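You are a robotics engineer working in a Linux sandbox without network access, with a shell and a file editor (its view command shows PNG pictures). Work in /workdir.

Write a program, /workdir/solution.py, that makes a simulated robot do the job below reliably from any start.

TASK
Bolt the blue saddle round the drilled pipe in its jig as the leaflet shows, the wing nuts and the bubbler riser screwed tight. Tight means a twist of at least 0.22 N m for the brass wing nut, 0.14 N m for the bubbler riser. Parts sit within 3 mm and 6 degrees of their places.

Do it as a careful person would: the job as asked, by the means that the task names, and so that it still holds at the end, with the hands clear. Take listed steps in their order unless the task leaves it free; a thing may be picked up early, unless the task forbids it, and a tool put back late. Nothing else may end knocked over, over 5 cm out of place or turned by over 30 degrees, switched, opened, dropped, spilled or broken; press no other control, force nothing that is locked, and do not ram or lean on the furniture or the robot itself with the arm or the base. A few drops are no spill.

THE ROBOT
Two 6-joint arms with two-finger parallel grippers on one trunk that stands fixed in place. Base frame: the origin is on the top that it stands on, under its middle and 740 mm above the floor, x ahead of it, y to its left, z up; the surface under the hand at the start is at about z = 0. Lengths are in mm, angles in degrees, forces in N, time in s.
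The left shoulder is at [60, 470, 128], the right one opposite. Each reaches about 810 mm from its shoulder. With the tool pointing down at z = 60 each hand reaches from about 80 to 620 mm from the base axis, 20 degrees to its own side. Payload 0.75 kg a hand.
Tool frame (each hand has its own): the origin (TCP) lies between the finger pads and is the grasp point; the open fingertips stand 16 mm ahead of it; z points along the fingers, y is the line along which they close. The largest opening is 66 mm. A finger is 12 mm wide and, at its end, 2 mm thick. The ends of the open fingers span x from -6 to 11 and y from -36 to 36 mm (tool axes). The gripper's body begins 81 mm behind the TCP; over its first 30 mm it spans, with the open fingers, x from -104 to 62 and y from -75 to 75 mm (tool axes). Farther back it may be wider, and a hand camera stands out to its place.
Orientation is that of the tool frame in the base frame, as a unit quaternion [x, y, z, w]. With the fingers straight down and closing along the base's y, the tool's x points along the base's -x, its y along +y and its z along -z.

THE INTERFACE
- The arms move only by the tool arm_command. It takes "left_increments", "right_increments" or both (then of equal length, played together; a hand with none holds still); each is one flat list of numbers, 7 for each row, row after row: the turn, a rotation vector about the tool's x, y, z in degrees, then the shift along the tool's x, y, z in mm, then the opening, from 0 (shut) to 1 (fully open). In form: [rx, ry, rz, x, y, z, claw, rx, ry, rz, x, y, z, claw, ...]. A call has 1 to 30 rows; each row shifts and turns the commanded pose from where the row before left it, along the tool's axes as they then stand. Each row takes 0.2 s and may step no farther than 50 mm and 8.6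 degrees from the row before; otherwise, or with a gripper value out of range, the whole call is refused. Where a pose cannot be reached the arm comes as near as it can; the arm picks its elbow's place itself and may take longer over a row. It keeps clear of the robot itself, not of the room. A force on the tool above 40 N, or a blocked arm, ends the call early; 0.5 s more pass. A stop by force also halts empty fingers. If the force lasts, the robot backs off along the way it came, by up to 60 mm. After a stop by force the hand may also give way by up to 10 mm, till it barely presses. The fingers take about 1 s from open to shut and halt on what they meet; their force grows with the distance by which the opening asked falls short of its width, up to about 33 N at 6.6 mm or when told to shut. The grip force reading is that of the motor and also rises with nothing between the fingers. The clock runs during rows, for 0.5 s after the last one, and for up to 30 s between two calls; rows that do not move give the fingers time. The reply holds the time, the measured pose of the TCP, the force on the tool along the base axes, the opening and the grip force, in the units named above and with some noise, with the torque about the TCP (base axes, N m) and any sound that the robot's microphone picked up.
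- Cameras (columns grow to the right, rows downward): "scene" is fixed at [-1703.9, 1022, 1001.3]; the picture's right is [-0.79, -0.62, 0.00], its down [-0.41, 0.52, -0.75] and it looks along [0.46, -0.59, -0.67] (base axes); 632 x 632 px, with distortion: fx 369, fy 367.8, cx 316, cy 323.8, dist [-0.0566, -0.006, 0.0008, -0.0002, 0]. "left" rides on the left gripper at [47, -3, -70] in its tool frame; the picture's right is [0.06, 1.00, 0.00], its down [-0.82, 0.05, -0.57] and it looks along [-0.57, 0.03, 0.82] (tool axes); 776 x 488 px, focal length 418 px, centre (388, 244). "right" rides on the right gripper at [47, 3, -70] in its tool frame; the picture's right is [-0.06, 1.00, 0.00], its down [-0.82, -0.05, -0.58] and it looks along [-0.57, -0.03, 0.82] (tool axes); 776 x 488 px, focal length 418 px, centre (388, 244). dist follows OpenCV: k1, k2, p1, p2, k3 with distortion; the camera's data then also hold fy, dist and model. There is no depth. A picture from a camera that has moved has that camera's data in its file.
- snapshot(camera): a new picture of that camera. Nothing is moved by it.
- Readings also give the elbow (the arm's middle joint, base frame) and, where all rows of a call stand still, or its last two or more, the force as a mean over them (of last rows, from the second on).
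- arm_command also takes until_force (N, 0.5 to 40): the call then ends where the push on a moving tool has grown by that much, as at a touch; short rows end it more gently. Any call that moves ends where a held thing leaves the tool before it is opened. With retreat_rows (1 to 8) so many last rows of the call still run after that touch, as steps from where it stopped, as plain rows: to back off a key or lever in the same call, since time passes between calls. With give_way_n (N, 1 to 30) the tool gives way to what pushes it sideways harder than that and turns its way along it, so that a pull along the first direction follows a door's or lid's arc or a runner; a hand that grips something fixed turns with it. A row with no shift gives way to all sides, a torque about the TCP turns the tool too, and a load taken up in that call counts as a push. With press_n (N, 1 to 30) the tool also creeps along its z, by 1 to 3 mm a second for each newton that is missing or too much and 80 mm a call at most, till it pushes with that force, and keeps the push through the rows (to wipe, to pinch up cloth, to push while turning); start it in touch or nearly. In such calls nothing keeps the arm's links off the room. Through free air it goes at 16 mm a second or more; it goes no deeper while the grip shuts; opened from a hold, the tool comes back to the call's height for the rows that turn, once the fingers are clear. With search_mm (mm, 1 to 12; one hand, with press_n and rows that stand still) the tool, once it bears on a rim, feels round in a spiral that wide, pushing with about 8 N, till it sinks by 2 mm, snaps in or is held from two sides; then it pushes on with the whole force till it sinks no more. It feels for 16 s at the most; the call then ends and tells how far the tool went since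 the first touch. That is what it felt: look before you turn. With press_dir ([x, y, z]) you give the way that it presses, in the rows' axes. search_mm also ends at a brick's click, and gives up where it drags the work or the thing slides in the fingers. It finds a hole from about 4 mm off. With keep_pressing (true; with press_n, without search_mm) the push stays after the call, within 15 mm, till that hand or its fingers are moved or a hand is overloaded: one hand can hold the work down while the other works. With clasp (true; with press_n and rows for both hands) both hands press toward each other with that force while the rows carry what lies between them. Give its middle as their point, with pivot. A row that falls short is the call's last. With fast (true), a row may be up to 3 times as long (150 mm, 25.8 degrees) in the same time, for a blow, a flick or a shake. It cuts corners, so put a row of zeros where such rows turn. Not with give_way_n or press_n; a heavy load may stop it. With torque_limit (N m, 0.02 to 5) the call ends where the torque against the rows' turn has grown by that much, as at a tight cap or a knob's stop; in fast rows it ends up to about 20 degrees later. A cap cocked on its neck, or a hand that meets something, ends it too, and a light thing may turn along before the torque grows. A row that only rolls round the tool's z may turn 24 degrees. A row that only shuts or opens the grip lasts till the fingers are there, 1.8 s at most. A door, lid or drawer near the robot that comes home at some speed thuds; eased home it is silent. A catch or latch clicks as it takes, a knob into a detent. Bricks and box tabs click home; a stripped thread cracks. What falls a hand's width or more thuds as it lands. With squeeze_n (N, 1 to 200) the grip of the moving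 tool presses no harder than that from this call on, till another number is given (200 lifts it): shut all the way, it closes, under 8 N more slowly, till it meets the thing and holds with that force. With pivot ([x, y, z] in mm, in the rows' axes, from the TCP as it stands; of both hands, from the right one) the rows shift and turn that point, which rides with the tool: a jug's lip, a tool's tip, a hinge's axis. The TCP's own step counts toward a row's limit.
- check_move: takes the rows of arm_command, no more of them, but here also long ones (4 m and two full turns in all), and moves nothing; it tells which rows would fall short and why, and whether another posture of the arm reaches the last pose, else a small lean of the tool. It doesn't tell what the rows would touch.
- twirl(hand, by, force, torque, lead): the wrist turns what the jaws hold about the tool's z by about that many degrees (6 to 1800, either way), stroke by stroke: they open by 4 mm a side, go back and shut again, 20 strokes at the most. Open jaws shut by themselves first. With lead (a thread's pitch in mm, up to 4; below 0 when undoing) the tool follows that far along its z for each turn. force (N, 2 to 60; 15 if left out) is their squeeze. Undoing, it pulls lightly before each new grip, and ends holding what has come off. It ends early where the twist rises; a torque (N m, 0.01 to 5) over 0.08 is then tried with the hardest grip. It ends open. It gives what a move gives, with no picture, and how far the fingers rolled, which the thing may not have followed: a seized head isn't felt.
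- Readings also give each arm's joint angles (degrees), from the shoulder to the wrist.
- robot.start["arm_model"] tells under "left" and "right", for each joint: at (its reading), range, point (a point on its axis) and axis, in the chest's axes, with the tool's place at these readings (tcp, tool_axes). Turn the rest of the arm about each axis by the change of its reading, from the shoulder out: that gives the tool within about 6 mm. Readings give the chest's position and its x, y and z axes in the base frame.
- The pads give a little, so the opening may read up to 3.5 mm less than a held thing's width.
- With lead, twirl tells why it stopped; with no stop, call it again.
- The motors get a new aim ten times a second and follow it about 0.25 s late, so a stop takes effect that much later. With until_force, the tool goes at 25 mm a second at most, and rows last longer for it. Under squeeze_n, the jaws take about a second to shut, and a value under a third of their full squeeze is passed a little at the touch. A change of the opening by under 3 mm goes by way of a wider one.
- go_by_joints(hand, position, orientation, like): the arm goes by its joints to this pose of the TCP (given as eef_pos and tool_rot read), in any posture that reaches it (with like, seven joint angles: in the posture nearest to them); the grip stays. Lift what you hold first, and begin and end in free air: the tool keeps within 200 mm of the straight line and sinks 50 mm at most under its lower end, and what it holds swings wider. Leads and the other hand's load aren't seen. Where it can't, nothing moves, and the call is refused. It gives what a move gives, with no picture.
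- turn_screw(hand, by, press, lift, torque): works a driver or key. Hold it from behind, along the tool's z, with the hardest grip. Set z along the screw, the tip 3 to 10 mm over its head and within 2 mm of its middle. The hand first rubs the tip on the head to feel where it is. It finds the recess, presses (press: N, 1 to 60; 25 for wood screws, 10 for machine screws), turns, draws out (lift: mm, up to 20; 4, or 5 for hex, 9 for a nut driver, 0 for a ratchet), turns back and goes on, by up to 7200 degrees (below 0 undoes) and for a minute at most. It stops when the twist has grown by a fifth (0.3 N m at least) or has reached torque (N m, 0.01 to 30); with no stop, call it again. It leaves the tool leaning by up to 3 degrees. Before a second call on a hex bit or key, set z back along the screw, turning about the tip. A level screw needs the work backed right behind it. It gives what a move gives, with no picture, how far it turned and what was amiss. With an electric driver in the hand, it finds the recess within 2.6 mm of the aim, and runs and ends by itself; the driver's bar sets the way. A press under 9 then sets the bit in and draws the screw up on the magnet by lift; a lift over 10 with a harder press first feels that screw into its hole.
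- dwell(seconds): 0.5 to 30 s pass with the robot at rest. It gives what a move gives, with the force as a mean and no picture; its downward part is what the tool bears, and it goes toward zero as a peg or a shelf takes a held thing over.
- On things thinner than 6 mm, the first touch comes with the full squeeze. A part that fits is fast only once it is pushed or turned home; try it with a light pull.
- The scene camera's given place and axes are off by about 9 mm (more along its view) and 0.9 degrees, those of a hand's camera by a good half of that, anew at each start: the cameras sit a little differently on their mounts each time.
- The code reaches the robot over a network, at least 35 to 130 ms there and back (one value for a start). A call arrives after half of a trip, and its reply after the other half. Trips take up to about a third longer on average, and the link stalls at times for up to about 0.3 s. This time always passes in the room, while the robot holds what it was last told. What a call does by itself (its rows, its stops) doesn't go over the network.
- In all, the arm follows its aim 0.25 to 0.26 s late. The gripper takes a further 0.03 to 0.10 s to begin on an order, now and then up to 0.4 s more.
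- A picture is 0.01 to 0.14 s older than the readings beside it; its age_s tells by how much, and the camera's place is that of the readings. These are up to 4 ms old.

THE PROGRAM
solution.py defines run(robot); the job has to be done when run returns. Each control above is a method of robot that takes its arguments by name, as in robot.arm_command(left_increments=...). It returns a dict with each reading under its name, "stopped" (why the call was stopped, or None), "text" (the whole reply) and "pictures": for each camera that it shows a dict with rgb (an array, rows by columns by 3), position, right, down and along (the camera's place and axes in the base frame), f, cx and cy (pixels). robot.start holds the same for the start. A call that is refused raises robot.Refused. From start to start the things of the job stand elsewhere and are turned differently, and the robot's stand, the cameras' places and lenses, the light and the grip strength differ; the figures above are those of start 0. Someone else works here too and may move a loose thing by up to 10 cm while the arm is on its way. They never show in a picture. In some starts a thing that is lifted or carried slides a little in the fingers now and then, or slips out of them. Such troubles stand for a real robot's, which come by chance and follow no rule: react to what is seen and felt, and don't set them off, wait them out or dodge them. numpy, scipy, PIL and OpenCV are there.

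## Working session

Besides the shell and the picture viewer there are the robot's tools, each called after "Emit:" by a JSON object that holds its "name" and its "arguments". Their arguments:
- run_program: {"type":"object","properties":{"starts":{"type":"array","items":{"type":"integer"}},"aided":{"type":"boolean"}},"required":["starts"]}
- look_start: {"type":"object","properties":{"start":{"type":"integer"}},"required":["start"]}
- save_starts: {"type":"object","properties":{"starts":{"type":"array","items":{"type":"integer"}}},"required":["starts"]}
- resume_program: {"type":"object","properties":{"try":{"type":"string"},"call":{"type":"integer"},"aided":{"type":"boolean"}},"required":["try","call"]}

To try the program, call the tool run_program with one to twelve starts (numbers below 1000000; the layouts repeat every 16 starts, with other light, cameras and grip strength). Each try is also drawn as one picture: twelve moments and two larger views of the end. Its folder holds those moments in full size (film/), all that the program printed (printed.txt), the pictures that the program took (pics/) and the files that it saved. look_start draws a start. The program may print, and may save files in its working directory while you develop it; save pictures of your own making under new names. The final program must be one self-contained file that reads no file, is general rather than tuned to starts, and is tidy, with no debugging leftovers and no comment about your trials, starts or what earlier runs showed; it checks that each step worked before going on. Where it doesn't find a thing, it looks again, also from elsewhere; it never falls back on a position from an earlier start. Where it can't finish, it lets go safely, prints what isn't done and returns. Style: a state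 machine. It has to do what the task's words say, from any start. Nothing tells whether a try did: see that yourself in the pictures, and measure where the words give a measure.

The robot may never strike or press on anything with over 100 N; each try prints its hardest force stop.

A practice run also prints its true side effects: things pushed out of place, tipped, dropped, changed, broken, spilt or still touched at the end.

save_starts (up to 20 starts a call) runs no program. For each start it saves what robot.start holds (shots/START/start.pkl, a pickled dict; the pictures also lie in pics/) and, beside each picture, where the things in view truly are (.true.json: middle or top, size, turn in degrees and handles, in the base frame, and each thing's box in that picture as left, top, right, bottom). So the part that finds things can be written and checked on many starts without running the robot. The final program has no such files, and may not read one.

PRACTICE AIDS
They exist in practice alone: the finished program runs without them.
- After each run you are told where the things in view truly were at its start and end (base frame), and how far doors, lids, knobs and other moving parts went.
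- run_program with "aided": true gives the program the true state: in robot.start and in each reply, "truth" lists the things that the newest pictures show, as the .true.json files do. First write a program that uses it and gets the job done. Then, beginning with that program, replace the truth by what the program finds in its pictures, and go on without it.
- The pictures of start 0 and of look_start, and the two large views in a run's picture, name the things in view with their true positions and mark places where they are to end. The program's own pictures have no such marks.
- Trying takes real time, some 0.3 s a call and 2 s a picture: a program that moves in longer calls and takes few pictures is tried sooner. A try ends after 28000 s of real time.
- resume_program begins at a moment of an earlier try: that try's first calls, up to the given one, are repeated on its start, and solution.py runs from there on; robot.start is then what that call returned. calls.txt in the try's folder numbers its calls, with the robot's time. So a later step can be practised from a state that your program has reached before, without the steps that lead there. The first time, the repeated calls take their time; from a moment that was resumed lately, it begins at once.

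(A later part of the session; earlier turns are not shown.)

```bash
cd /workdir; cat src/k_hand.py
```

```text
# ---------------------------------------------------------------- handling things

HOPS = [(0, 0), (0, 0), (0.8, 0), (-0.8, 0), (0, 0.8), (0, -0.8), (1.4, 0), (-1.4, 0)]
WRIST_END, WRIST_FRICTION = 160.0, 0.1


class Gone(Trouble):
    """A part is not where it was thought to be."""

    def __init__(self, thing, reason):
        super().__init__(f"the {thing.kind.name} {reason}")
        self.thing = thing


class Hand:
    """The arm with its eye, what it knows of the bench, and what it holds."""

    def __init__(self, robot):
        self.robot, self.arm = robot, Arm(robot)
        self.calibration = Calibration(self.arm)
        self.jig = Thing(JIG, pose(300, -200))
        self.things = [Thing(TURRET, pose(*SHOULDER[:2])), Thing(MAST, pose())]
        self.load = self.grip = self.hold = None
        self.tried = []

    def others(self, thing=None):
        return [other for other in self.things if other is not thing and other is not self.load]

    def lose(self, thing, reason):
        self.things.remove(thing)
        return Gone(thing, reason)

    # ---- moving and looking

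    def confirm(self, went=True):
        """After a move: the arm was not stopped, and the load is still between the fingers."""
        if self.load:
            self.load.pose = self.arm.tool @ self.hold
            if self.arm.opening < max(0.5 * self.grip.width - 1.5, 0.8):
                load, self.load = self.load, None
                raise self.lose(load, "is not in the hand")
        if not went:
            raise Trouble("the arm was stopped")

    def travel(self, goal, claw=None):
        arm = self.arm
        solids = hand_solids(round(max(claw or 0, arm.opening))) + ([self.load.mesh.box.moved(self.hold)] if self.load else [])
        self.confirm(arm.follow(route(arm, Space(self.others()), goal, solids), claw, fast=True))
        arm.resync(arm.command)
        self.confirm()

    def move(self, *goals, **how):
        self.confirm(self.arm.move(*goals, **how))

    def look(self):
        """A picture; where it shows the jig, it also keeps the calibration fresh."""
        picture = self.arm.look()
        self.confirm()
        if norm(picture.camera[:2, 3] - self.jig.pose[:2, 3]) < 170:
            screens = [t.body(picture) for t in self.things if t.kind and norm(t.middle - self.jig.pose[:3, 3]) < 220]
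            self.calibration.see_jig(picture, screens)
            self.move_jig()
        return picture

    def look_at(self, point, distance, count):
        """Pictures of a point from several sides."""
        azimuth = np.degrees(np.arctan2(*(point[:2] - SHOULDER[:2])[::-1]))
        space, pictures = Space(self.others()), []
        for spin in (0, 70, -70, 140, -140, 35, -35):
            tools = [pose(*point, rz=azimuth) @ pose(ry=-pitch) @ viewpoint((0, 0, 0), distance, spin)
                     for pitch in range(-10, 41, 10)]
            tool, cost = cheapest(tools, lambda t: awkwardness(self.arm, t, t), lambda t: space.crowding(t, FULL_OPENING))
            if len(pictures) < count and cost < 15 and self.arm.allows(tool, FULL_OPENING):
                with suppress(Barred):
                    self.travel(tool, FULL_OPENING)
                    pictures.append(self.look())
        return pictures

    def move_jig(self):
        """What is fitted goes with the jig."""
        self.jig.pose = self.calibration.jig
        for thing in self.things:
            if thing.seat is not None:
                thing.pose = self.jig.pose @ thing.seat

    # ---- taking and leaving

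    def pick(self, thing, grip):
        """Take a thing up. Where there is room, the fingers come wide open, so that it is well seen."""
        arm, space, pictures = self.arm, Space(self.others(thing)), []
        self.tried.append(thing.pose @ grip.tool)
        roomy = (all(space.crowding(thing.pose @ grip.tool @ pose(z=-back), claw) < 8 for back, claw in ((35, 66), (16, 55)))
                 and arm.allows(thing.pose @ grip.tool @ pose(z=-16), FULL_OPENING))
        self.travel(thing.pose @ grip.tool @ pose(z=-HOVER), FULL_OPENING if roomy else grip.opening)
        for back, claw in ((16, max(grip.opening, 45 * roomy)), (2, grip.opening)):
            pictures.append(self.look())
            lean = 1 if lean_of(thing.pose) < 1.5 else 4
            seen = refine(pictures, thing, (3, 3, 1, lean, lean, 8), self.others(thing), (8, 6, 4, 2.5, 1.5, 1, 1))
            print('  pick', back, roomy, round(seen.merit, 2), seen.last.round(2), gap(seen.pose, thing.pose))  #dbg
            if seen.merit < 0.35 or seen.last < 0.25:
                raise self.lose(thing, "is not where it was")
            thing.pose = seen.pose
            self.move(thing.pose @ grip.tool @ pose(z=-back), claw=claw, step=15)
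        point = apply(thing.pose, grip.point)
        print('  arrived', gap(arm.tool, thing.pose @ grip.tool))  #dbg
        if norm(apply(arm.tool, grip.pad) - point) < 7.5:
            arm.line_up(grip.pad, point, 0, 0.9 if thing.kind.small else 1.5, 0.8, 8)
        if norm(apply(arm.tool, grip.pad) - point) > 3.5:
            raise Trouble(f"the fingers do not get round the {thing.kind.name}")
        if grip.depth < 4 and space.gaps(pose(z=-2.4) @ thing.pose @ grip.tool, hand_solids(grip.width)[:2]).min() < 0.5:
            arm.sink(2, grip.pad)
        print('  settled', gap(arm.tool, thing.pose @ grip.tool))  #dbg
        arm.send([], 0, hold=2)
        print('  shut', arm.opening, arm.reply['right_finger_force'], gap(arm.tool, thing.pose @ grip.tool))  #dbg
        hold = inv(arm.tool) @ thing.pose @ grip.tool @ grip.hold
        overhung = self.jig.distance(thing.middle) < 5 and thing.middle[2] < POST_TOP - 5
        self.load, self.grip, self.hold = thing, grip, pose(y=-apply(hold, grip.point)[1]) @ hold
        self.confirm()
        self.move(arm.tool @ pose(z=-40) if overhung else pose(z=30) @ arm.tool, step=10)
        self.see_load(self.look(), (1.5, 0.3, 0.4, 1.5 + abs(grip.angles[3]) / 4, 3, 5))

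    def see_load(self, picture, sigmas=(0.25, 0.2, 1.5, 1, 3, 3)):
        """Measure how the load sits between the fingers; it may have slid or swung."""
        kind, pad = self.load.kind, pose(*self.grip.pad)

        def fitted(hold, sigmas):
            return refine([picture], Thing(kind.mesh, picture.tool @ hold, kind), sigmas, (), (6, 4, 2.5, 1.5, 1, 1),
                          picture.tool @ pad)

        seen, to_camera = fitted(self.hold, sigmas), inv(self.arm.mount)
        if seen.merit < 0.5:
            shifts = grid(about(9, 0.7), [0], about(9, 0.7)) @ to_camera[:3, :3].T
            ranking = []
            for angle in about(42, 6):
                swung = to_camera @ pad @ pose(ry=angle) @ inv(pad) @ self.hold
                outline = Outline(picture, kind.mesh, swung, spacing=6)
                slid, clarity = outline.search([swung], shifts, 4)
                ranking.append(((clarity - 0.2) * outline.weights.sum(), self.arm.mount @ slid))
            ranking.sort(key=lambda entry: -entry[0])
            other = max((fitted(hold, (1.5, 0.3, 1.5, 1.5, 4, 5)) for _, hold in ranking[:3]), key=lambda t: t.evidence)
            print('  slid?', round(seen.merit, 2), round(other.merit, 2), round(seen.evidence), round(other.evidence), gap(inv(picture.tool) @ other.pose, self.hold))  #dbg
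            seen = other if other.merit > seen.merit + 0.08 and other.evidence > seen.evidence + 15 else seen
        print('  load', round(seen.merit, 2), self.arm.opening, gap(inv(picture.tool) @ seen.pose, self.hold))  #dbg
        if seen.merit > 0.35:
            self.hold, self.load.pose = inv(picture.tool) @ seen.pose, seen.pose

    def let_go(self):
        """Open a little, draw back along the fingers, and open fully."""
        arm = self.arm
        self.load = None
        arm.send([], min(max(self.grip.width, arm.opening + 1) + 7, FULL_OPENING), hold=2)
        self.move(arm.tool @ pose(z=-25), step=8)
        self.move(raised(arm, arm.tool, 25), claw=FULL_OPENING, step=10, hold=1)

    def set_down(self, spot):
        """Leave the load on a free spot of the table, as nearly upright as the grip allows."""
        def goal():
            place = choose_rest(self.arm, Space(self.others()), self.load.kind, spot, self.grip, self.hold)[0]
            if place is None:
                raise Trouble(f"the {self.load.kind.name} can't be set down as it is held")
            print('  rest', six(place), lean_of(place))  #dbg
            return place

        place, before = goal(), self.hold
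        self.travel(pose(z=25) @ place @ inv(self.hold))
        self.see_load(self.look())
        if norm(gap(self.hold, before)) > 5:
            place = goal()
            self.travel(pose(z=25) @ place @ inv(self.hold))
        self.move(pose(z=4) @ place @ inv(self.hold), step=8)
        self.move(pose(z=-TOUCH) @ place @ inv(self.hold), step=2, learn=False)
        self.let_go()

    # ---- fitting a part

    def screens(self, part):
        """What may hide a fitted part. The outlet rocks, so it is not trusted to hide what lies on it."""
        return [t for t in self.things if t is not part and (t.kind is not OUTLETS or part.kind is BOLTS)]

    def measure(self, step, pictures, place=None, loosen=1.0):
        """The step's part, fitted to the pictures. Only its hole tells how the pipe is rolled and how far along it lies."""
        part, screens, play = step.part, self.screens(step.part), loosen * step.play
        place = part.pose if place is None else place
        rim = apply(place, circle(7, PIPE_RADIUS, 12))
        if part.kind is PIPES and max(shown(picture, rim, part, screens).mean() for picture in pictures) < 0.7:
            play = play * [0.01, 1, 1, 0.01, 1, 1]
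        return refine(pictures, Thing(part.mesh, place, part.kind), play, screens, (8, 6, 4, 2.5, 1.5, 1, 1),
                      place @ pose(*part.kind.middle))

    def update(self, step, seen, least):
        """Take over a measurement of a fitted part if it is good enough, and tell whether it was."""
        print('  seated', step.kind.name, round(seen.merit, 2), round(seen.support, 2), gap(seen.pose, step.part.pose), six(inv(self.jig.pose) @ seen.pose), truth(step.kind.name.split()[-1]))  #dbg
        if seen.merit > least:
            step.part.pose, step.part.seat = seen.pose, inv(self.jig.pose) @ seen.pose
        return seen.merit > least

    def inspect(self, step, picture):
        """Measure how the step's part sits; unless the picture shows that all is well, look from other sides too."""
        if self.update(step, self.measure(step, [picture]), 0.55) and step.sits_well():
            return
        part = step.part
        pictures = [picture, *self.look_at(part.middle, 170, 2)]
        place = turned_to_hole(pictures, part) if part.kind is PIPES else part.pose
        spins = range(0, 180, 15) if part.kind is NUTS else (0,)
        guesses = [pose(z=z) @ place @ pose(rz=spin) for z, spin in grid(np.linspace(0, step.entry - step.height, 4), spins)]
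        anyhow = part.kind.small and identify(pictures, part.kind, part.middle, 6, part.kind.tumbled, self.screens(part), 8)
        guesses += [anyhow.pose] if anyhow else []
        if not self.update(step, max((self.measure(step, pictures, g, 3) for g in guesses), key=lambda t: t.merit), 0.3):
            step.part = None
            raise self.lose(part, "is not in its place")

    def choose_place(self, step, grip, hold, space, most=3):
        """The pose at which a part that is held so is best let go, its height over the seat, and the cost.
        Where the fingers lack room, it is let go higher, by most at the most."""
        higher = max(step.release, 0) + np.arange(1, most + 1)
        for extra, release in enumerate([step.release, *higher[higher <= step.entry - 2]]):
            seat = pose(z=max(release, 0)) @ self.jig.pose @ step.aim()
            goals = step.kind.twins(seat)
            if step.pitch:
                goals = [tool @ hold for tool in helix(self.arm, seat, hold, np.arange(-WRIST_END, 0, 15), 0)]
            goal, cost = choose_goal(self.arm, space, goals, grip, hold,
                                     lambda goal: bool(step.pitch) * (self.arm.joints(goal @ inv(hold))[5] + WRIST_END) / 30)
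            if goal is not None:
                break
        return goal, release, cost + 0.4 * extra ** 2

    def choose_seat(self, step):
        """The seat in the jig's frame, turned as suits the load, and the height at which the fingers must let go."""
        goal, release, _ = self.choose_place(step, self.grip, self.hold, Space(self.others()), 6)
        if goal is None:
            raise Trouble(f"the {step.kind.name} can't be fitted as it is held")
        return pose(z=-max(release, 0)) @ inv(self.jig.pose) @ goal, release

    def over(self, seat, height):
        """The tool pose with the load at a height over a seat."""
        return pose(z=height) @ self.jig.pose @ seat @ inv(self.hold)

    def height_over(self, seat):
        return (self.arm.tool @ self.hold)[2, 3] - seat[2, 3]

    def approach(self, step):
        """Bring the load well over its seat, and see there how it is held and what it goes on. Returns as choose_seat."""
        self.travel(self.over(self.choose_seat(step)[0], step.entry + 30))
        picture = self.look()
        self.see_load(picture)
        if step.base:
            self.update(step.base, self.measure(step.base, [picture]), 0.45)
        seat, release = self.choose_seat(step)
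        if norm(gap(self.over(seat, 0), self.arm.tool)[3:]) > 12:
            self.travel(self.over(seat, step.entry + 30))
        return seat, release

    def insert(self, step):
        """Feel the load in, trying a little to each side where it sticks. If it swings in the fingers, begin anew."""
        gates, (seat, release) = step.gates, self.approach(step)
        for attempt, hop in enumerate(HOPS):
            ease = min(0.35 * attempt, 1.1) if step.pitch else 0
            while gates and self.pass_gate(seat, *gates[0], hop, release + ease):
                gates, hop = gates[1:], (0, 0)
            if not gates and (self.start_thread(step, self.load.pose) if step.pitch else self.lower_home(step, seat, release)):
                return
            if lean_of(self.load.pose) > 25:
                break
            if lean_of(self.load.pose) > 10 or not gates:
                self.move(raised(self.arm, self.arm.tool, step.entry + 10 - self.height_over(seat)), step=8)
                gates, (seat, release) = step.gates, self.approach(step)
        raise Trouble(f"the {step.kind.name} does not go in")

    def pass_gate(self, seat, entry, base, hop, release):
        """Centre the load just over a gate and lower it. Tells whether it went through."""
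        arm = self.arm
        self.move(self.over(seat, entry + 5), step=8)
        self.see_load(self.look())
        if lean_of(self.load.pose) > 10:
            return False
        self.move(self.over(seat, entry + 2.5), step=8)
        point, shift = self.hold[:3, 3], np.clip(base.mouth() - seat[:2, 3], -1.2, 1.2) if base else 0
        arm.line_up(point, apply(self.jig.pose, seat[:3, 3] + [*np.add(shift, hop), entry]), 2, 0.4)
        self.confirm()
        print('  gate', entry, hop, shift, 'jig', self.calibration.support, gap(arm.tool @ self.hold, self.jig.pose @ seat))  #dbg
        for depth in (3.5, 4.5):
            self.confirm(arm.sink(self.height_over(seat) - max(entry - depth, release), point))
            print('      at', gap(arm.tool @ self.hold, self.jig.pose @ seat), arm.reply['right_wrist_force'])  #dbg
            if self.height_over(seat) < max(entry - 2.5, release + 1.2):
                return True
        return False

    def lower_home(self, step, seat, release):
        """Lower the load the rest of the way. Tells whether it got there."""
        for level in np.arange(release + 4, self.height_over(seat) - 3, 6)[::-1]:
            self.move(self.over(seat, level), step=2, learn=False)
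            print('      at', gap(self.arm.tool @ self.hold, self.jig.pose @ seat), self.arm.reply['right_wrist_force'])  #dbg
            if self.height_over(seat) > level + 5:
                return False
        for _ in range(2):
            if self.height_over(seat) > max(release, 0) + 1.2:
                self.confirm(self.arm.sink(self.height_over(seat) - release, self.hold[:3, 3]))
                print('      at', gap(self.arm.tool @ self.hold, self.jig.pose @ seat), self.arm.reply['right_wrist_force'])  #dbg
        self.see_load(self.look())
        return self.height_over(seat) < max(release, 0) + 3 and lean_of(self.load.pose) < 8 + 2 * step.play[3]

    def pipe_roll(self, pipe, axes, view):
        """How far the pipe is rolled about the x of some axes: by its print, which may show only from one side,
        or else by where its hole was last seen."""
        for lean in (0, 25, -25):
            self.travel(axes @ pose(rx=lean) @ inv(axes) @ view, FULL_OPENING)
            picture = self.look()
            seen = refine([picture], Thing(PIPE, axes, PIPES), (1, 1, 0.5, 0.01, 0.5, 0.5), self.others(pipe), centre=axes)
            roll = roll_by_print(picture, seen.pose)
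            if roll is not None:
                return roll
        hole = (inv(axes) @ pipe.pose)[:3, 2]
        return np.degrees(np.arctan2(-hole[1], hole[2]))

    def true_pipe(self, step, covered):
        """If the pipe has rolled, or is too far along to be covered, put it right by its end. Tells whether it had to."""
        arm, pipe, space = self.arm, step.part, Space(self.others(step.part))
        axes = self.jig.pose @ step.seat
        grips = [Grip(Handle((x, 0, 0), 2 * PIPE_RADIUS, (4,)), 4, yaw) for x in (-57, 57) for yaw in ALONG]
        grip = cheapest(grips, lambda g: arm.strain(axes @ g.tool) + space.crowding(axes @ g.tool, g.opening))[0]
        if not grip:
            raise Trouble("the pipe's ends can't be reached")
        tool, along = axes @ grip.tool, pipe.seat[1, 3]
        roll = self.pipe_roll(pipe, axes, viewpoint(apply(axes, grip.point), 150, yaw_of(tool @ DOWN)))
        shift = 0.0 if covered or abs(along) < 1.5 else -along
        print('  roll', roll, along, truth('pipe'))  #dbg
        if abs(roll) < 3.5 and not shift:
            return False
        self.travel(tool @ pose(z=-HOVER))
        self.move(tool, claw=grip.opening, step=12)
        arm.send([], 0, hold=2)
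        before = inv(axes) @ arm.tool
        self.move(axes @ pose(shift, rx=-roll) @ before, swing=2, learn=False)
        along += (inv(axes) @ arm.tool @ inv(before))[0, 3]
        print('  along', along)  #dbg
        self.grip = grip
        self.let_go()
        pipe.seat = pose(y=along, rz=yaw_of(pipe.seat) - yaw_of(step.seat)) @ step.seat
        return True

    # ---- threads

    def turned_freely(self, went):
        """After a turn with a torque limit: nothing but that torque has stopped it. Tells whether it went all the way."""
        self.confirm(went or "torque" in str(self.arm.reply["stopped"]))
        return went

    def drive(self, step, axis, height, torque, fast=False):
        """Turn a gripped part inward, until the wrist is at its end or the torque is met."""
        start = self.arm.q[5]
        wrists = steps_to(start, WRIST_END, 24 if fast else 8.2)
        poses = helix(self.arm, axis, self.hold, wrists, height - step.pitch * (wrists - start) / 360)
        went = self.arm.follow(poses, learn=False, torque_limit=torque, fast=fast)
        print('    drive', went, round(height, 1), round(self.arm.q[5], 1), self.arm.reply['right_wrist_torque'], self.arm.reply['right_wrist_force'], gap(self.arm.tool @ self.hold, axis)[:3], self.arm.opening, truth(step.kind.name))  #dbg
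        return self.turned_freely(went)

    def start_thread(self, step, place):
        """Grip the part anew as it stands on its thread, press it on and give it a turn. If it binds, turn it back."""
        arm, axis = self.arm, self.jig.pose @ step.aim()
        self.grip = Grip(step.handle, step.handle.depths[0])
        self.hold, before = self.grip.hold, arm.q[5]
        wrist = arm.joints(frame(axis[:3, 3], pose(rz=yaw_of(place))) @ self.grip.tool)[5]
        wrist = before + wrap(wrist - before, step.kind.period or 1)
        arm.send([], self.grip.width + 5, hold=1)
        self.move(helix(arm, axis, self.hold, [wrist], step.release)[0], step=3, swing=4)
        self.confirm(arm.send([], 0, hold=1))
        print('    regrip', arm.opening, gap(arm.tool @ self.hold, axis), truth(step.kind.name))  #dbg
        if self.drive(step, axis, step.release - 3.5, 0.15):
            return True
        wrists = steps_to(arm.q[5], -WRIST_END - 5, 16)
        self.confirm(arm.follow(helix(arm, axis, self.hold, wrists, np.linspace(0, 2, len(wrists)) + step.release),
                                learn=False, fast=True))
        return False

    def twist_home(self, step, axis, hold):
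        """Turn on by small steps until the wrist bears well over the twist that is asked, or more than that twist
        for so long that the fingers must be slipping. Tells whether it did; it gives up if the fingers come off."""
        arm, twists = self.arm, []
        start = frame([*axis[:2, 3], (arm.tool @ hold)[2, 3]], axis)
        for command in arm.swivel(apply(hold, step.handle.point), axis[:3, 3], np.arange(arm.q[5] + 4, WRIST_END + 10, 4)):
            self.confirm(arm.send([command], hold=2))
            twists.append(arm.reply["right_wrist_torque"][2] - WRIST_FRICTION)
            print('    twist', round(arm.q[5], 1), arm.reply['right_wrist_torque'], arm.opening, arm.reply['right_finger_force'], gap(arm.tool @ hold, axis)[:3], truth(step.kind.name))  #dbg
            if twists[-1] > 1.5 * step.twist + 0.04 or len(twists) >= 12 and np.mean(twists[-12:]) > step.twist:
                return True
            if twists[-1] < max(twists) - 0.28 or norm(gap(arm.tool @ hold, start)[:3]) > 4.5:
                break
        return False

    def wind_nut(self, step):
        """Push a wing nut round by some half turns, with the fingers as a fork between its wings.
        Tells how far it turned and whether its twist was met."""
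        arm, nut = self.arm, step.part
        fork, gap_width, play, lift, end = inv(pose(z=14) @ DOWN @ pose(-3, 0, -FINGERTIP)), 16, 43, 13.5, 125

        def over(wrists, heights):
            return helix(arm, self.jig.pose @ step.aim(), fork, wrists, heights)

        def between_wings():
            return wrap(arm.joints(pose(*nut.pose[:3, 3], rz=yaw_of(nut.pose)) @ inv(fork))[5] + 75, 180) - 75

        expected = step.height
        self.travel(over([between_wings()], expected + 24)[0], 34)
        self.inspect(step, self.look())
        start = between_wings()
        self.move(over([start], step.height + lift + 2)[0], claw=gap_width, hold=1)
        if step.height > max(expected + 2, step.release - 1.5):
            self.start_thread(step, nut.pose)
            nut.seat = inv(self.jig.pose) @ arm.tool @ self.hold
            self.let_go()
            raise Trouble("the wing nut had not taken its thread")
        height, way_in, turned = max(min(step.height, expected + 0.5), 0), [], 0
        for _ in range(int(np.clip(round(2 * height / step.pitch), 2, 5))):
            self.confirm(arm.follow(way_in + over(start, height + np.array([5, 0])), learn=False, fast=True))
            if (arm.tool @ fork)[2, 3] > step.seat[2, 3] + height + 4:
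                raise Trouble("the fingers did not get between the wings")
            axis, fast = self.jig.pose @ step.aim(), bool(height > 2)
            print('    entered', round(height, 1), gap(arm.tool @ fork, axis)[:3])  #dbg
            commands = arm.swivel(apply(fork, step.handle.point), axis[:3, 3], steps_to(arm.q[5], end, 24 if fast else 8.2))
            free = self.turned_freely(arm.send(commands, torque_limit=step.twist, fast=fast))
            print('    swivel', free, round(arm.q[5], 1), arm.reply['right_wrist_torque'], arm.reply['right_wrist_force'], gap(arm.tool @ fork, axis)[:3], arm.opening, truth(step.kind.name))  #dbg
            firm = not free and self.twist_home(step, axis, fork)
            wrist, astray = arm.q[5], norm(gap(arm.tool @ fork, axis)[:2]) > 3.5
            turned += wrist - play - start
            height -= step.pitch * (wrist - play - start) / 360
            nut.seat = inv(self.jig.pose) @ over([wrist - play], height)[0] @ fork
            self.move_jig()
            way_out = over(wrist - np.array([20, 30, 35, 35]), height + np.array([0, 7, lift, lift]))
            if not free or astray:
                arm.send(arm.swivel(apply(fork, step.handle.point), axis[:3, 3], [wrist - 20]), gap_width + 3)
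                break
            start = wrist - play - 180
            way_in = way_out + over([*steps_to(wrist - 35, start, 24), start], height + lift)
        self.confirm(arm.follow(way_out + [pose(z=12) @ way_out[-1]], learn=False, fast=True))
        return turned, firm

    def wind_riser(self, step):
        """Screw the riser in by its head, gripping it anew for each turn.
        Tells how far the hand turned until the twist rose, and whether the twist was met."""
        arm, grip = self.arm, Grip(step.handle, step.handle.depths[0])
        self.hold = hold = grip.hold

        def over(wrists, heights):
            return helix(arm, self.jig.pose @ step.aim(), hold, wrists, heights)

        self.travel(over([-WRIST_END], step.height + HOVER)[0], FULL_OPENING)
        self.inspect(step, self.look())
        height, turned = step.height, 0
        self.move(over([-WRIST_END], height)[0], claw=grip.opening, step=12)
        for _ in range(int(np.clip(round(height / step.pitch) + 2, 2, 4))):
            arm.send([], 0, hold=1)
            axis = self.jig.pose @ step.aim()
            free = self.drive(step, axis, height - 1, step.twist, fast=bool(height > 6))
            turned += arm.q[5] + WRIST_END
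            height -= step.pitch * (arm.q[5] + WRIST_END) / 360
            firm = not free and self.twist_home(step, axis, hold)
            step.part.seat[2, 3] = step.seat[2, 3] + height
            arm.send([], grip.opening, hold=1)
            if firm:
                break
            self.confirm(arm.follow(over(steps_to(arm.q[5], -WRIST_END, 24), height), learn=False, fast=True))
        self.move_jig()
        self.move(pose(z=HOVER) @ arm.tool, step=12)
        arm.resync()
        return turned, firm
```

```bash
cd /workdir; cat src/z_job.py; cat src/h_kinds.py
```

```text
# ---------------------------------------------------------------- the job, as a state machine

SURVEY = [(50, 190, 330, -8, 0), (80, 210, 310, 0, 0), (78, 340, 310, 0, 0), (60, 440, 310, 15, 0), (38, 380, 310, 0, 0),
          (40, 380, 310, 0, 90), (10, 380, 310, 0, 90), (-20, 320, 310, 0, 90), (-30, 200, 310, 0, 90),
          (25, 200, 310, 0, 40), (0, 300, 310, 0, -40), (-5, 440, 310, 15, -160), (50, 380, 310, 0, -160)]
TOUR = [(200, -110, 0, 0), (220, -60, 15, -10), (280, 10, 25, 15), (230, 45, -15, 0), (170, 80, -5, -20),
        (220, 110, 15, 0), (200, 170, 0, 10)]
BENCH = (40, 570, -670, 200)
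PATIENCE = 16
PATIENCE = 10  #dbg
STOCK = {PIPES: 1, OUTLETS: 1, LOWERS: 1, RACKS: 1, RISERS: 1, GROMMETS: 1, NUTS: 2, BOLTS: 2, WASHERS: 2}


class Job:
    """Each state does its work and returns the next state."""

    def __init__(self, robot):
        self.robot, self.hand = robot, Hand(robot)
        self.steps = leaflet_steps()
        self.step = self.trouble = None
        self.setbacks, self.overview, self.last_seen, self.vain = 0, [], {}, []
        self.pipe_is_true = self.disturbed = False

    def run(self, state):
        while state:
            print('>>', state.__name__, self.step and self.step.kind.name, self.hand.arm.reply['time_s'])  #dbg
            try:
                state = state()
            except (Trouble, self.robot.Refused, np.linalg.LinAlgError) as trouble:
                print('TROUBLE', trouble)  #dbg
                self.trouble, self.setbacks = trouble, self.setbacks + 1
                if isinstance(trouble, Gone):
                    self.last_seen[trouble.thing.kind] = trouble.thing.middle
                    self.vain.append(trouble.thing.middle)
                state = self.recover if self.setbacks < PATIENCE else self.give_up

    def sweep(self):
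        pictures = []
        for view in SURVEY:
            self.hand.move(radial(*view), claw=FULL_OPENING)
            pictures.append(self.hand.arm.look())
        self.overview = pictures[:]
        return pictures

    def take_in(self, pictures, kind, fallen=False):
        """Add the things of a kind that are not known yet."""
        things = self.hand.things
        missing = STOCK.get(kind, 1) - sum(thing.kind is kind for thing in things)
        found = search(pictures, kind, things, BENCH, missing, fallen, 0.55) if missing else []
        missing and print('  found', kind.name, [(six(t.pose), round(t.merit, 2)) for t in found])  #dbg
        things += found

    def pursue(self, pictures, kind, area, least, trust):
        """Add one thing of a kind, however it lies. Others look like it from afar, so each is looked at from near by;
        what rests on the table is trusted more, and what lies where the hand has reached in vain less."""
        def credit(thing):
            grounded = apply(thing.pose, kind.mesh.points)[:, 2].min() < 2
            return thing.merit + 0.07 * grounded - 0.15 * sum(norm(thing.middle - point) < 20 for point in self.vain)

        hand, found = self.hand, []
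        hints = search(pictures, kind, hand.things, area, 5, True, least)
        for hint in sorted(hints, key=lambda hint: -credit(hint) * (0.5 + hint.share)):
            print('  hint', kind.name, six(hint.pose), round(lean_of(hint.pose)), round(hint.merit, 2), round(hint.share, 2))  #dbg
            near = hand.look_at(hint.middle, 160 + 1.5 * kind.size, 3)
            found += search(near, kind, hand.things, square(hint.middle, 10 + kind.size), 1, True, 0.5)
            print('  found', kind.name, [(six(t.pose), round(lean_of(t.pose)), round(t.merit, 2)) for t in found])  #dbg
            if found and credit(found[-1]) > 0.62:
                break
        found = sorted((thing for thing in found if credit(thing) > trust), key=credit)[-1:]
        hand.things += found
        return bool(found)

    # ---- states

    def park_left(self):
        """The left arm is not needed; it goes out of the way."""
        start, shoulder = self.robot.start, SHOULDER[:2] * [1, -1]
        at, axes = np.array(start["left_eef_pos"]), Rotation.from_quat(start["left_tool_rot"]).as_matrix()
        if at[1] < shoulder[1] - 70:
            rows = []
            for goal in (np.r_[shoulder + 380 * unit(at[:2] - shoulder), 290], np.r_[shoulder + [340, 0], 290]):
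                count = int(norm(goal - at) / 45) + 1
                rows += [0, 0, 0, *((goal - at) @ axes / count).tolist(), 1] * count
                at = goal
            self.robot.arm_command(left_increments=rows)
        return self.survey

    def survey(self):
        """Calibrate at the jig, and find what stands on the bench."""
        hand = self.hand
        arm, calibration = hand.arm, hand.calibration
        del hand.things[2:]
        arm.resync()
        hand.move(raised(arm, arm.tool, 310 - arm.tool[2, 3]), claw=FULL_OPENING)
        pictures = self.sweep()
        if not any(calibration.spot_jig(pictures[i], hand.jig.pose[:2, 3]) for i in (0, 9, 12, 1)):
            raise Trouble("the jig is not to be seen")
        for picture in pictures:
            arm.register(picture)
            calibration.see_jig(picture)
        hand.move_jig()
        for picture in pictures:
            arm.register(picture)
        hand.things += [hand.jig, spot_leaflet(pictures, (530, -200)), spot_leaflet(pictures, (400, -880))]
        for view in TOUR:
            tool = viewpoint(apply(hand.jig.pose, [0, 0, 30]), *view)
            if np.isfinite(awkwardness(arm, tool, tool) + Space(hand.things).crowding(tool, FULL_OPENING)):
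                hand.travel(tool)
                pictures.append(hand.look())
        for picture in pictures:
            arm.register(picture)
        print(calibration.x, [(six(t.pose), t.merit) for t in hand.things[3:]])  #dbg
        for kind in STOCK:
            self.take_in(pictures, kind)
        cradles = [Thing(CRADLE, pose(*t.pose[:2, 3], rz=yaw_of(t.pose)), CRADLES)
                   for t in hand.things if t.kind is PIPES and t.pose[2, 3] > 21]
        hand.things += cradles
        self.take_in(pictures, CRADLES)
        for kind in STOCK:
            self.take_in(pictures, kind, fallen=True)
        return self.choose

    def choose(self):
        """Go on with the first step that is not done. Both wing nuts are started before they are run down in turns."""
        step = next((step for step in self.steps if not step.part), None)
        slack = [other for other in self.steps if other.part and not other.done]
        if slack and not (step and step.kind is slack[0].kind):
            step = max(slack, key=lambda other: other.height)
        checkpoint('choose ' + (step.kind.name if step else ''), self)  #dbg
        self.step = step
        if not step:
            return self.finish
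        if self.setbacks >= PATIENCE:
            return self.give_up
        if self.disturbed:
            return self.review
        if not self.pipe_is_true and (step.kind in (GROMMETS, OUTLETS) or step.part):
            return self.true_pipe
        return self.tighten if step.part else self.fetch

    def find(self):
        """Look for the step's part: first round the place where it was last, then all over the bench."""
        hand, kind = self.hand, self.step.kind
        if kind in self.last_seen:
            point = self.last_seen.pop(kind) * [1, 1, 0] + 10 * UP
            if self.pursue(hand.look_at(point, 280, 3), kind, square(point, 135), 0.42, 0.48):
                return self.fetch
        hand.travel(radial(*SURVEY[0]), FULL_OPENING)
        if self.pursue(self.sweep(), kind, BENCH, 0.3, 0):
            return self.fetch
        raise Trouble(f"no {kind.name} is to be seen")

    def fetch(self):
        """Take up a part for the step; if no grip can bring it straight to its seat, take it to set it down anew."""
        hand, step = self.hand, self.step
        loose = [thing for thing in hand.things if thing.kind is step.kind and thing.seat is None]
        if not loose or step.kind in self.last_seen:
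            return self.find
        thing = min(loose, key=lambda thing: norm(thing.middle - apply(hand.jig.pose, step.seat[:3, 3])))
        arm, space, grips = hand.arm, Space(hand.others(thing)), thing.grips()
        grip = choose_grip(arm, space, thing, [grip for grip in grips if grip.straight or not step.pitch],
                           lambda grip: hand.choose_place(step, grip, grip.hold, space)[2], hand.tried)
        if grip:
            hand.pick(thing, grip)
            return self.fit
        spot = free_spot(self.overview, hand.others(thing))
        grip = choose_grip(arm, space, thing, grips + thing.pinches(),
                           lambda grip: choose_rest(arm, space, step.kind, spot, grip, grip.hold)[1], hand.tried)
        if not grip:
            raise hand.lose(thing, "can't be gripped where it lies")
        hand.pick(thing, grip)
        return self.set_down

    def set_down(self):
        """Leave the load on the table, where it is then found anew."""
        hand, part = self.hand, self.hand.load
        hand.set_down(free_spot(self.overview, hand.others()))
        hand.things.remove(part)
        self.last_seen[part.kind], self.setbacks = part.middle, self.setbacks + 1
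        return self.choose

    def fit(self):
        """Put the load in its place. If it slips out right over it, it may well have dropped in."""
        hand, step, part = self.hand, self.step, self.hand.load
        self.pipe_is_true &= step.kind is RISERS
        try:
            hand.insert(step)
        except Gone:
            if norm((inv(hand.jig.pose) @ part.pose)[:2, 3] - step.aim()[:2, 3]) > 6:
                raise
            hand.things.append(part)
        lift = pose(z=step.release if step.pitch else 0, rz=yaw_of(inv(hand.jig.pose) @ part.pose))
        step.part, part.seat = part, pose(*step.aim()[:3, 3]) @ lift
        hand.move_jig()
        hand.let_go()
        return self.check

    def check(self):
        """See that the part sits in its place, and how the parts sit on which later ones are centred."""
        hand, step, part = self.hand, self.step, self.step.part
        picture = hand.look()
        hand.inspect(step, picture)
        if not step.sits_well():
            step.part = part.seat = None
            raise Trouble(f"the {step.kind.name} sits badly")
        for base in {later.base for later in self.steps if later.base and later.base.part and not later.part} - {step}:
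            hand.update(base, hand.measure(base, [picture]), 0.45)
        return self.choose

    def review(self):
        """Look again at the part that was laid in last, in case it has been disturbed."""
        fitted, self.disturbed = [step for step in self.steps if step.part], False
        if not fitted or fitted[-1].twist:
            return self.choose
        self.step = fitted[-1]
        return self.check

    def true_pipe(self):
        """The pipe rolls easily; its hole must be on top before it is plugged, covered and clamped."""
        pipe = next(step for step in self.steps if step.kind is PIPES)
        self.pipe_is_true = not self.hand.true_pipe(pipe, covered=bool(self.step.part))
        if self.pipe_is_true:
            return self.choose
        for step in self.steps:
            if step.base is pipe and step.part:
                step.part.seat = step.aim()
        self.hand.move_jig()
        raise Trouble("the pipe does not lie true")

    def tighten(self):
        """Screw a part on. It is tight when, seen at its seat and turned once more, it bears its twist at once.
        Where one wing nut goes down, the other may come slack."""
        hand, step = self.hand, self.step
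        step.passes += 1
        turned, firm = (hand.wind_nut if step.kind is NUTS else hand.wind_riser)(step)
        print('  wound', round(turned), firm, round(step.height, 1), truth('nut'), truth('half'), truth('pipe'), truth('riser'))  #dbg
        step.turned += turned
        if turned > 60:
            for other in self.steps:
                other.tight &= other.kind is not step.kind
        elif firm and step.height > 0.6 * step.release > step.pitch * step.turned / 360:
            raise Trouble(f"the {step.kind.name} binds before it is home")
        else:
            step.tight = firm
        if not step.tight and step.passes > 9:
            raise Trouble(f"the {step.kind.name} does not get tight")
        return self.choose

    def recover(self):
        """Get the hand clear of things again after a trouble. A part that won't go in is set down and gripped anew."""
        hand, arm = self.hand, self.hand.arm
        self.disturbed |= bool(norm(arm.tool[:2, 3] - hand.jig.pose[:2, 3]) < 130)
        if not hand.load and arm.opening < FULL_OPENING - 3:
            arm.send([], min(arm.opening + 6, FULL_OPENING), hold=1)
        if arm.tool[2, 3] < 200:
            arm.move(raised(arm, arm.tool, 50), step=12)
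        arm.resync()
        hand.confirm()
        return self.set_down if hand.load else self.choose if self.step else self.survey

    def give_up(self):
        """Let go safely and tell what is left."""
        hand, arm = self.hand, self.hand.arm
        print("Not done:", ", ".join(step.kind.name for step in self.steps if not step.done), "-", self.trouble)
        try:
            if hand.load:
                hand.set_down(free_spot(self.overview, hand.others()))
        except Trouble as trouble:
            print("The part in the hand could not be set down with care:", trouble)
        arm.send([], min(arm.opening + 8, FULL_OPENING), hold=2)
        arm.move(raised(arm, arm.tool, 80), step=12)

    def finish(self):
        """Take the hand well away from the work."""
        self.hand.move(raised(self.hand.arm, self.hand.arm.tool, 80), claw=FULL_OPENING)
        print("Done: the saddle is bolted round the pipe; the wing nuts and the riser are tight.")


def run(robot):
    job = Job(robot)
    job.run(job.park_left)
# ---------------------------------------------------------------- kinds of things

PALE, STEEL, BLACK, WOOD = (0.0, 0.0, 0.085), (0.04, -0.06, 0.1), (-0.04, -0.02, 0.08), (0.15, -0.3, 0.12)
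BRASS, ORANGE, GREEN, BLUE = (0.1, -0.58, 0.2), (0.65, -0.42, 0.24), (-0.52, -0.45, 0.19), (-0.4, 0.48, 0.25)
UP = np.array([0.0, 0.0, 1.0])


class Grip:
    """The pads close on a handle of a part; the fingertips reach past its middle by depth.

    tool is the hand's pose in the part's frame as it comes, and hold the part's pose in the hand's frame afterwards:
    a part that is taken askew comes square between the pads.
    """

    def __init__(self, handle, depth, yaw=0, tilt=0, roll=0, skew=0):
        self.handle, self.point, self.width = handle, handle.point, handle.width
        self.depth, self.angles = depth, (yaw, tilt, roll, skew)
        self.cost = handle.cost + 1.5 * handle.depths.index(depth) + abs(skew) / 5
        self.straight = np.hypot(tilt, roll) < 35 and not handle.cost
        self.pad = np.array([PAD_X, 0, FINGERTIP - depth])
        self.opening = min(self.width + (12 if handle.cost < 4 else 8), FULL_OPENING)
        outer, inner = pose(*self.point, rz=yaw) @ pose(rx=roll), pose(ry=tilt) @ DOWN @ pose(*-self.pad)
        self.tool, self.hold = outer @ pose(rx=skew) @ inner, inv(outer @ inner)


class Handle:
    """A place where a part can be gripped. With no yaws it is round."""

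    def __init__(self, point, width, depths, yaws=None, rolls=(0,), tilts=range(-48, 49, 12), skews=(0,), cost=0.0):
        self.point, self.width, self.depths = np.array(point, float), width, depths
        self.yaws, self.rolls, self.tilts, self.skews, self.cost = yaws, rolls, tilts, skews, cost

    def grips(self, place, topples):
        """The grips from above, with the part at a place."""
        upright, level = lean_of(place) < 10, np.degrees(np.arctan2(place[2, 1], place[2, 0]))
        yaws = self.yaws or np.arange(0, 360, 15) + (0 if upright else level)
        tilts = range(-180, 180, 6) if topples and not upright else self.tilts
        angles = grid(yaws, tilts, self.rolls, self.skews)
        turns = Rotation.from_euler("ZXY", np.c_[angles[:, 0], angles[:, 2] + angles[:, 3], angles[:, 1]], degrees=True)
        return [Grip(self, depth, *row) for row in angles[turns.apply(UP) @ place[2, :3] > 0.5] for depth in self.depths]


class Kind:
    """How to know a thing: its shape, its hues by height, the turn after which it looks the same,
    the radius of the blob that it makes, and the heights at which it may stand."""

    def __init__(self, name, mesh, hues, period, radius, heights=(0.0,), handles=(), topples=True):
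        self.name, self.mesh, self.hues, self.period, self.radius = name, mesh, hues, period, radius
        self.heights, self.handles, self.topples = heights, handles, topples
        self.middle = (mesh.points.min(0) + mesh.points.max(0)) / 2
        self.size = norm(mesh.points - self.middle).max()
        self.small = self.size < 30

    def resembles(self, other):
        return any(norm(np.subtract(a, b)[:2]) < 0.15 for a in self.hues.values() for b in other.hues.values())

    def yaws(self, period):
        count = max(int(np.ceil(np.radians(period) * self.size / 5)), 1)
        return np.arange(count) * period / count

    def twins(self, place):
        """The poses in which it looks the same."""
        return [place @ pose(rz=yaw) for yaw in range(0, 360, self.period or 15)]

    def alike(self, a, b):
        """Whether it looks much the same in two poses, apart from their x and y."""
        spin = wrap(yaw_of(inv(a) @ b), self.period or 1)
        return angle_between(a[:3, 2], b[:3, 2]) < 15 and abs(spin) < 15 and abs(a[2, 3] - b[2, 3]) < 6

    @cached_property
    def faces(self):
        """The normals of its hull, each divided by that face's distance from the centre of weight."""
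        normals, offsets = np.split(self.mesh.hull, [3], 1)
        return normals / -(offsets + normals @ self.mesh.cloud.mean(0)[:, None])

    def settled(self, ups):
        """For each direction of it that points up as it is let go on the table, the one that does in the end."""
        for _ in range(12):
            ups = -unit(self.faces[(ups @ self.faces.T).argmin(1)])
        return ups

    def grounded(self, attitude):
        """Its pose on the table, with its middle over the origin."""
        return frame([*-attitude[:2, :3] @ self.middle, -(self.mesh.points @ attitude[2, :3]).min()], attitude)

    @cached_property
    def upright(self):
        """Its poses when it stands as it should."""
        return [pose(z=z, rz=yaw) for z in self.heights for yaw in self.yaws(self.period)]

    @cached_property
    def fallen(self):
        """Its poses when it lies in some other way."""
        rests, twins = [UP], np.array(self.twins(np.eye(4)))[:, :3, :3]
        for up in self.settled(unit(grid(*[about(1, 0.25) + 0.01] * 3))) if self.topples else ():
            if angle_between((twins @ up)[:, None], np.array(rests)).min() > 14:
                rests.append(up)
        return [pose(rz=yaw) @ self.grounded(pose(0, 0, 0, *swing_to(up, UP)))
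                for up in rests[1:] for yaw in self.yaws(360 if up[2] > -0.999 else self.period)]

    @cached_property
    def tumbled(self):
        """Its poses about its middle when it leans on something."""
        leans = range(0, 181 if self.topples else 91, 18)
        tips = [tip for lean in leans for tip in circle(lean, 0, 1 + int(20 * np.sin(np.radians(lean))))]
        return [pose(0, 0, 0, *tip) @ pose(rz=spin) @ pose(*-self.middle)
                for tip in tips for spin in range(0, self.period or 1, 30)]


ACROSS, ALONG = (-90, 90), (0, 180)
BOLTS = Kind("bolt", BOLT, {8: PALE}, 60, 7, handles=[
    Handle((0, 0, 24), 8, (7,)), Handle((0, 0, 20), 8, (3.5, 2, 0.5), cost=2),
    Handle((0, 0, 12), 8, (3.5, 2), cost=5), Handle((0, 0, 2.6), 14, (4, 2), cost=6)])
LOWERS = Kind("lower saddle half", LOWER, {15: BLUE}, 180, 45, handles=[
    Handle((0, 0, 3.5), 48, (2,), ACROSS), Handle((0, 0, 0.5), 23.5, (2, 0), ALONG, cost=1),
    *(Handle((0, y, 17), 48, (6, 1), ACROSS, cost=4) for y in (-42, -21, 21, 42)),
    *(Handle((x, 0, 3.4), 6.8, (6,), ALONG, ACROSS, cost=1) for x in (-17, 17)),
    *(Handle((x, y, 17.4), 4.6, (6,), ALONG, ACROSS, cost=8) for x in (-17, 17) for y in (-32, 32))])
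PIPES = Kind("pipe", PIPE, {25: PALE}, 180, 90, (PIPE_RADIUS, 25.0), topples=False, handles=[
    Handle((x, 0, 0), 2 * PIPE_RADIUS, (4.5,), ALONG, range(-180, 180, 12), cost=abs(x) / 3) for x in (0, -20, 20, -42, 42)])
GROMMETS = Kind("grommet", GROMMET, {13: ORANGE}, 0, 9, (0.0, 8.0), handles=[
    Handle((0, 0, 17.5), 14, (4.5, 2.5, 0.5)), Handle((0, 0, 9.6), 22, (5.5, 3.5, 1.5), cost=3),
    Handle((0, 0, 10.6), 21.2, (2,), range(0, 360, 30), ACROSS, cost=9)])
OUTLETS = Kind("saddle outlet", OUTLET, {12: BLUE}, 180, 45, handles=[
    Handle((0, 0, 37), 29, (8,), ALONG), Handle((0, 0, 37), 29, (8, 4), cost=1),
    *(Handle((0, y, 4), 48, (6, 1), ACROSS, cost=6) for y in (-42, -21, 21, 42)),
    *(Handle((x, y, 2.3), 4.6, (6,), ALONG, ACROSS, cost=8) for x in (-17, 17) for y in (-32, 32))])
WASHERS = Kind("washer", WASHER, {1: STEEL, 17: STEEL}, 0, 9, (0.0, 16.0), topples=False, handles=[
    Handle((0, 0, 0.9), 20, (5.5, 3.5, 2, 0.5, -0.7), tilts=(0, 12, 24, 36))])
NUTS = Kind("wing nut", NUT, {10: BRASS}, 180, 9, handles=[
    Handle((0, 0, 6), 14.5, (3, 0.5), ALONG, skews=(0, -12, 12, -24, 24)), Handle((0, 0, 19), 34.5, (4, 2, 0), ACROSS, cost=2),
    Handle((0, 0, 6), 14.5, (3, 0.5), (-165, -150, -30, -15, 15, 30, 150, 165), cost=4),
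    Handle((0, 0, 6.3), 12.7, (0.5, -2), ALONG, ACROSS, skews=(0, -15, 15), cost=9),
    Handle((0, 0, -0.5), 16.3, (3, 1), (-120, -90, -60, 60, 90, 120), cost=9),
    *(Handle((x, 0, 19), 8.5, (3, 1), ACROSS, cost=12) for x in (-13, 13))])
RISERS = Kind("bubbler riser", RISER, {15: BLACK, 78: GREEN}, 0, 12, handles=[
    Handle((0, 0, 72), 26.3, (8, 5)), *(Handle((0, 0, z), 21, (7, 4), cost=4) for z in (48, 20))])
RACKS = Kind("washer board", RACK, {8: WOOD}, 360, 70, topples=False)
CRADLES = Kind("pipe rest", CRADLE, {10: WOOD}, 180, 90, topples=False)


class Thing:
    """Something on the bench. A part that is fitted also has a seat: its pose in the jig's frame."""

    def __init__(self, mesh, place, kind=None, merit=1.0):
        self.mesh, self.pose, self.kind, self.merit = mesh, place, kind, merit
        self.seat = None

    @property
    def middle(self):
        return apply(self.pose, self.kind.middle)

    def distance(self, points):
        """How far points lie outside its box."""
        planes = self.mesh.box.planes
        return (apply(inv(self.pose), points) @ planes[:, :3].T + planes[:, 3]).max(-1)

    def pierces(self, other):
        """Whether it would have to stand inside another thing."""
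        points = apply(inv(self.pose) @ other.pose, other.mesh.cloud)
        points = points[norm(points - self.kind.middle) < self.kind.size]
        return bool(((points @ self.mesh.hull[:, :3].T + self.mesh.hull[:, 3]).max(1) < -3.5).any())

    def body(self, picture):
        return self.mesh, picture.view @ self.pose

    def grips(self):
        return [grip for handle in self.kind.handles for grip in handle.grips(self.pose, self.kind.topples)]

    def pinches(self):
        """Makeshift grips on whatever of it stands out toward the hand, for a part that lies in a tight spot."""
        grips, tips = [], [tip for lean in (0, 18, 34, 50) for tip in circle(lean, 0, 1 + lean // 3)]
        for tip, spin, reach in product(tips, range(0, 360, 20), (5, 9)):
            axes = self.pose[:3, :3].T @ turn(tip) @ turn([0, 0, spin])
            points = self.mesh.cloud @ axes
            end = points[:, 2].max() - reach
            points = points[points[:, 2] > end]
            aside = np.abs(points[:, 0] - points[:, 0].mean())
            across, core = points[aside < 6, 1], points[(aside < 4) & (points[:, 2] > end + 2)]
            if len(core):
                left, right = core[core[:, 1] < across.min() + 0.8], core[core[:, 1] > across.max() - 0.8]
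                pairs = [(a, b) for a in left for b in right if angle_between(b - a, [0, 1, 0]) < 20]
                if pairs and 2 < np.ptp(across) < 50:
                    point = np.mean(pairs, (0, 1))
                    point[1], depth = (across.min() + across.max()) / 2, point[2] - end
                    yaw, roll, tilt = Rotation.from_matrix(axes).as_euler("ZXY", degrees=True)
                    grips.append(Grip(Handle(axes @ point, np.ptp(across), (depth,), cost=30 - reach), depth, yaw, tilt, roll))
        return grips


# ---------------------------------------------------------------- the leaflet's steps

class Step:
    """A part and its seat in the jig's frame.

    On its way down the part passes gates: heights over its seat at which it must be centred, on the seat or on the
    part of an earlier step. It is let go at the height release, and then has some play along and about its axes.
    A part with a thread has its pitch, the twist that makes it tight, and the handle by which it is turned.
    """

    def __init__(self, kind, seat, gates, release, play, pitch=0.0, twist=0.0, handle=None):
        self.kind, self.seat, self.gates, self.release, self.play = kind, seat, gates, release, np.array(play)
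        self.entry, self.base = gates[0]
        self.pitch, self.twist, self.handle = pitch, twist, handle
        self.part, self.tight, self.passes, self.turned = None, False, 0, 0.0

    @property
    def height(self):
        return self.part.seat[2, 3] - self.seat[2, 3]

    @property
    def done(self):
        return bool(self.part) and (self.tight or not self.twist)

    def mouth(self):
        """Where its part, as it truly sits, takes the next one: at its top, or at the grommet's flange."""
        return apply(self.part.seat, (9.6 if self.kind is GROMMETS else self.kind.mesh.points[:, 2].max()) * UP)[:2]

    def aim(self):
        """The seat, centred on the part that it is entered on."""
        return frame([*self.base.mouth(), self.seat[2, 3]], self.seat) if self.base else self.seat

    def sits_well(self):
        """Whether its part is in its place. The pipe may have rolled, since it can be turned back where it lies."""
        seat = self.part.seat
        centred = self.kind is not GROMMETS or norm(self.mouth() - self.base.mouth()) < 1.6
        return (centred and norm(seat[:2, 3] - self.aim()[:2, 3]) < 3.5 and self.height < max(self.release, 0) + 3
                and lean_of(seat) < (35 if self.kind is PIPES else 4 + 2 * self.play[3]))


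def leaflet_steps():
    sides = (POST_X, -POST_X)
    bolts = [Step(BOLTS, pose(x, 0, POST_TOP - 5), [(5, None)], -2, (0.7, 0.7, 0.3, 1.5, 1.5, 10)) for x in sides]
    lower = Step(LOWERS, pose(z=25.5, rz=90), [(25.6, None)], -1, (1, 1, 1, 1.5, 1.5, 1.5))
    pipe = Step(PIPES, pose(z=47.6, rz=90), [(20, None)], 2, (1, 0.5, 0.7, 4, 0.5, 0.5))
    grommet = Step(GROMMETS, pose(z=55.8), [(8.5, pipe), (2.5, pipe)], 0.5, (1, 1, 1, 5, 5, 1))
    outlet = Step(OUTLETS, pose(z=49.3, rz=90), [(16.9, None), (7, grommet)], 0.7, (1, 1, 1, 3, 1, 1))
    washers = [Step(WASHERS, pose(x, 0, 54.4), [(11.8, bolt)], 4, (0.7, 0.7, 2, 5, 5, 1)) for x, bolt in zip(sides, bolts)]
    nuts = [Step(NUTS, pose(x, 0, 56.2), [(10, bolt)], 7, (0.7, 0.7, 1.5, 1.5, 1.5, 12), 1.25, 0.22,
                 Handle((0, 0, 10), 14.5, (3,))) for x, bolt in zip(sides, bolts)]
    riser = Step(RISERS, pose(z=82.6), [(10.8, outlet)], 6, (1, 1, 1.5, 1.5, 1.5, 1), 1.81, 0.14, RISERS.handles[0])
    return [*bolts, lower, pipe, grommet, outlet, *washers, *nuts, riser]
```

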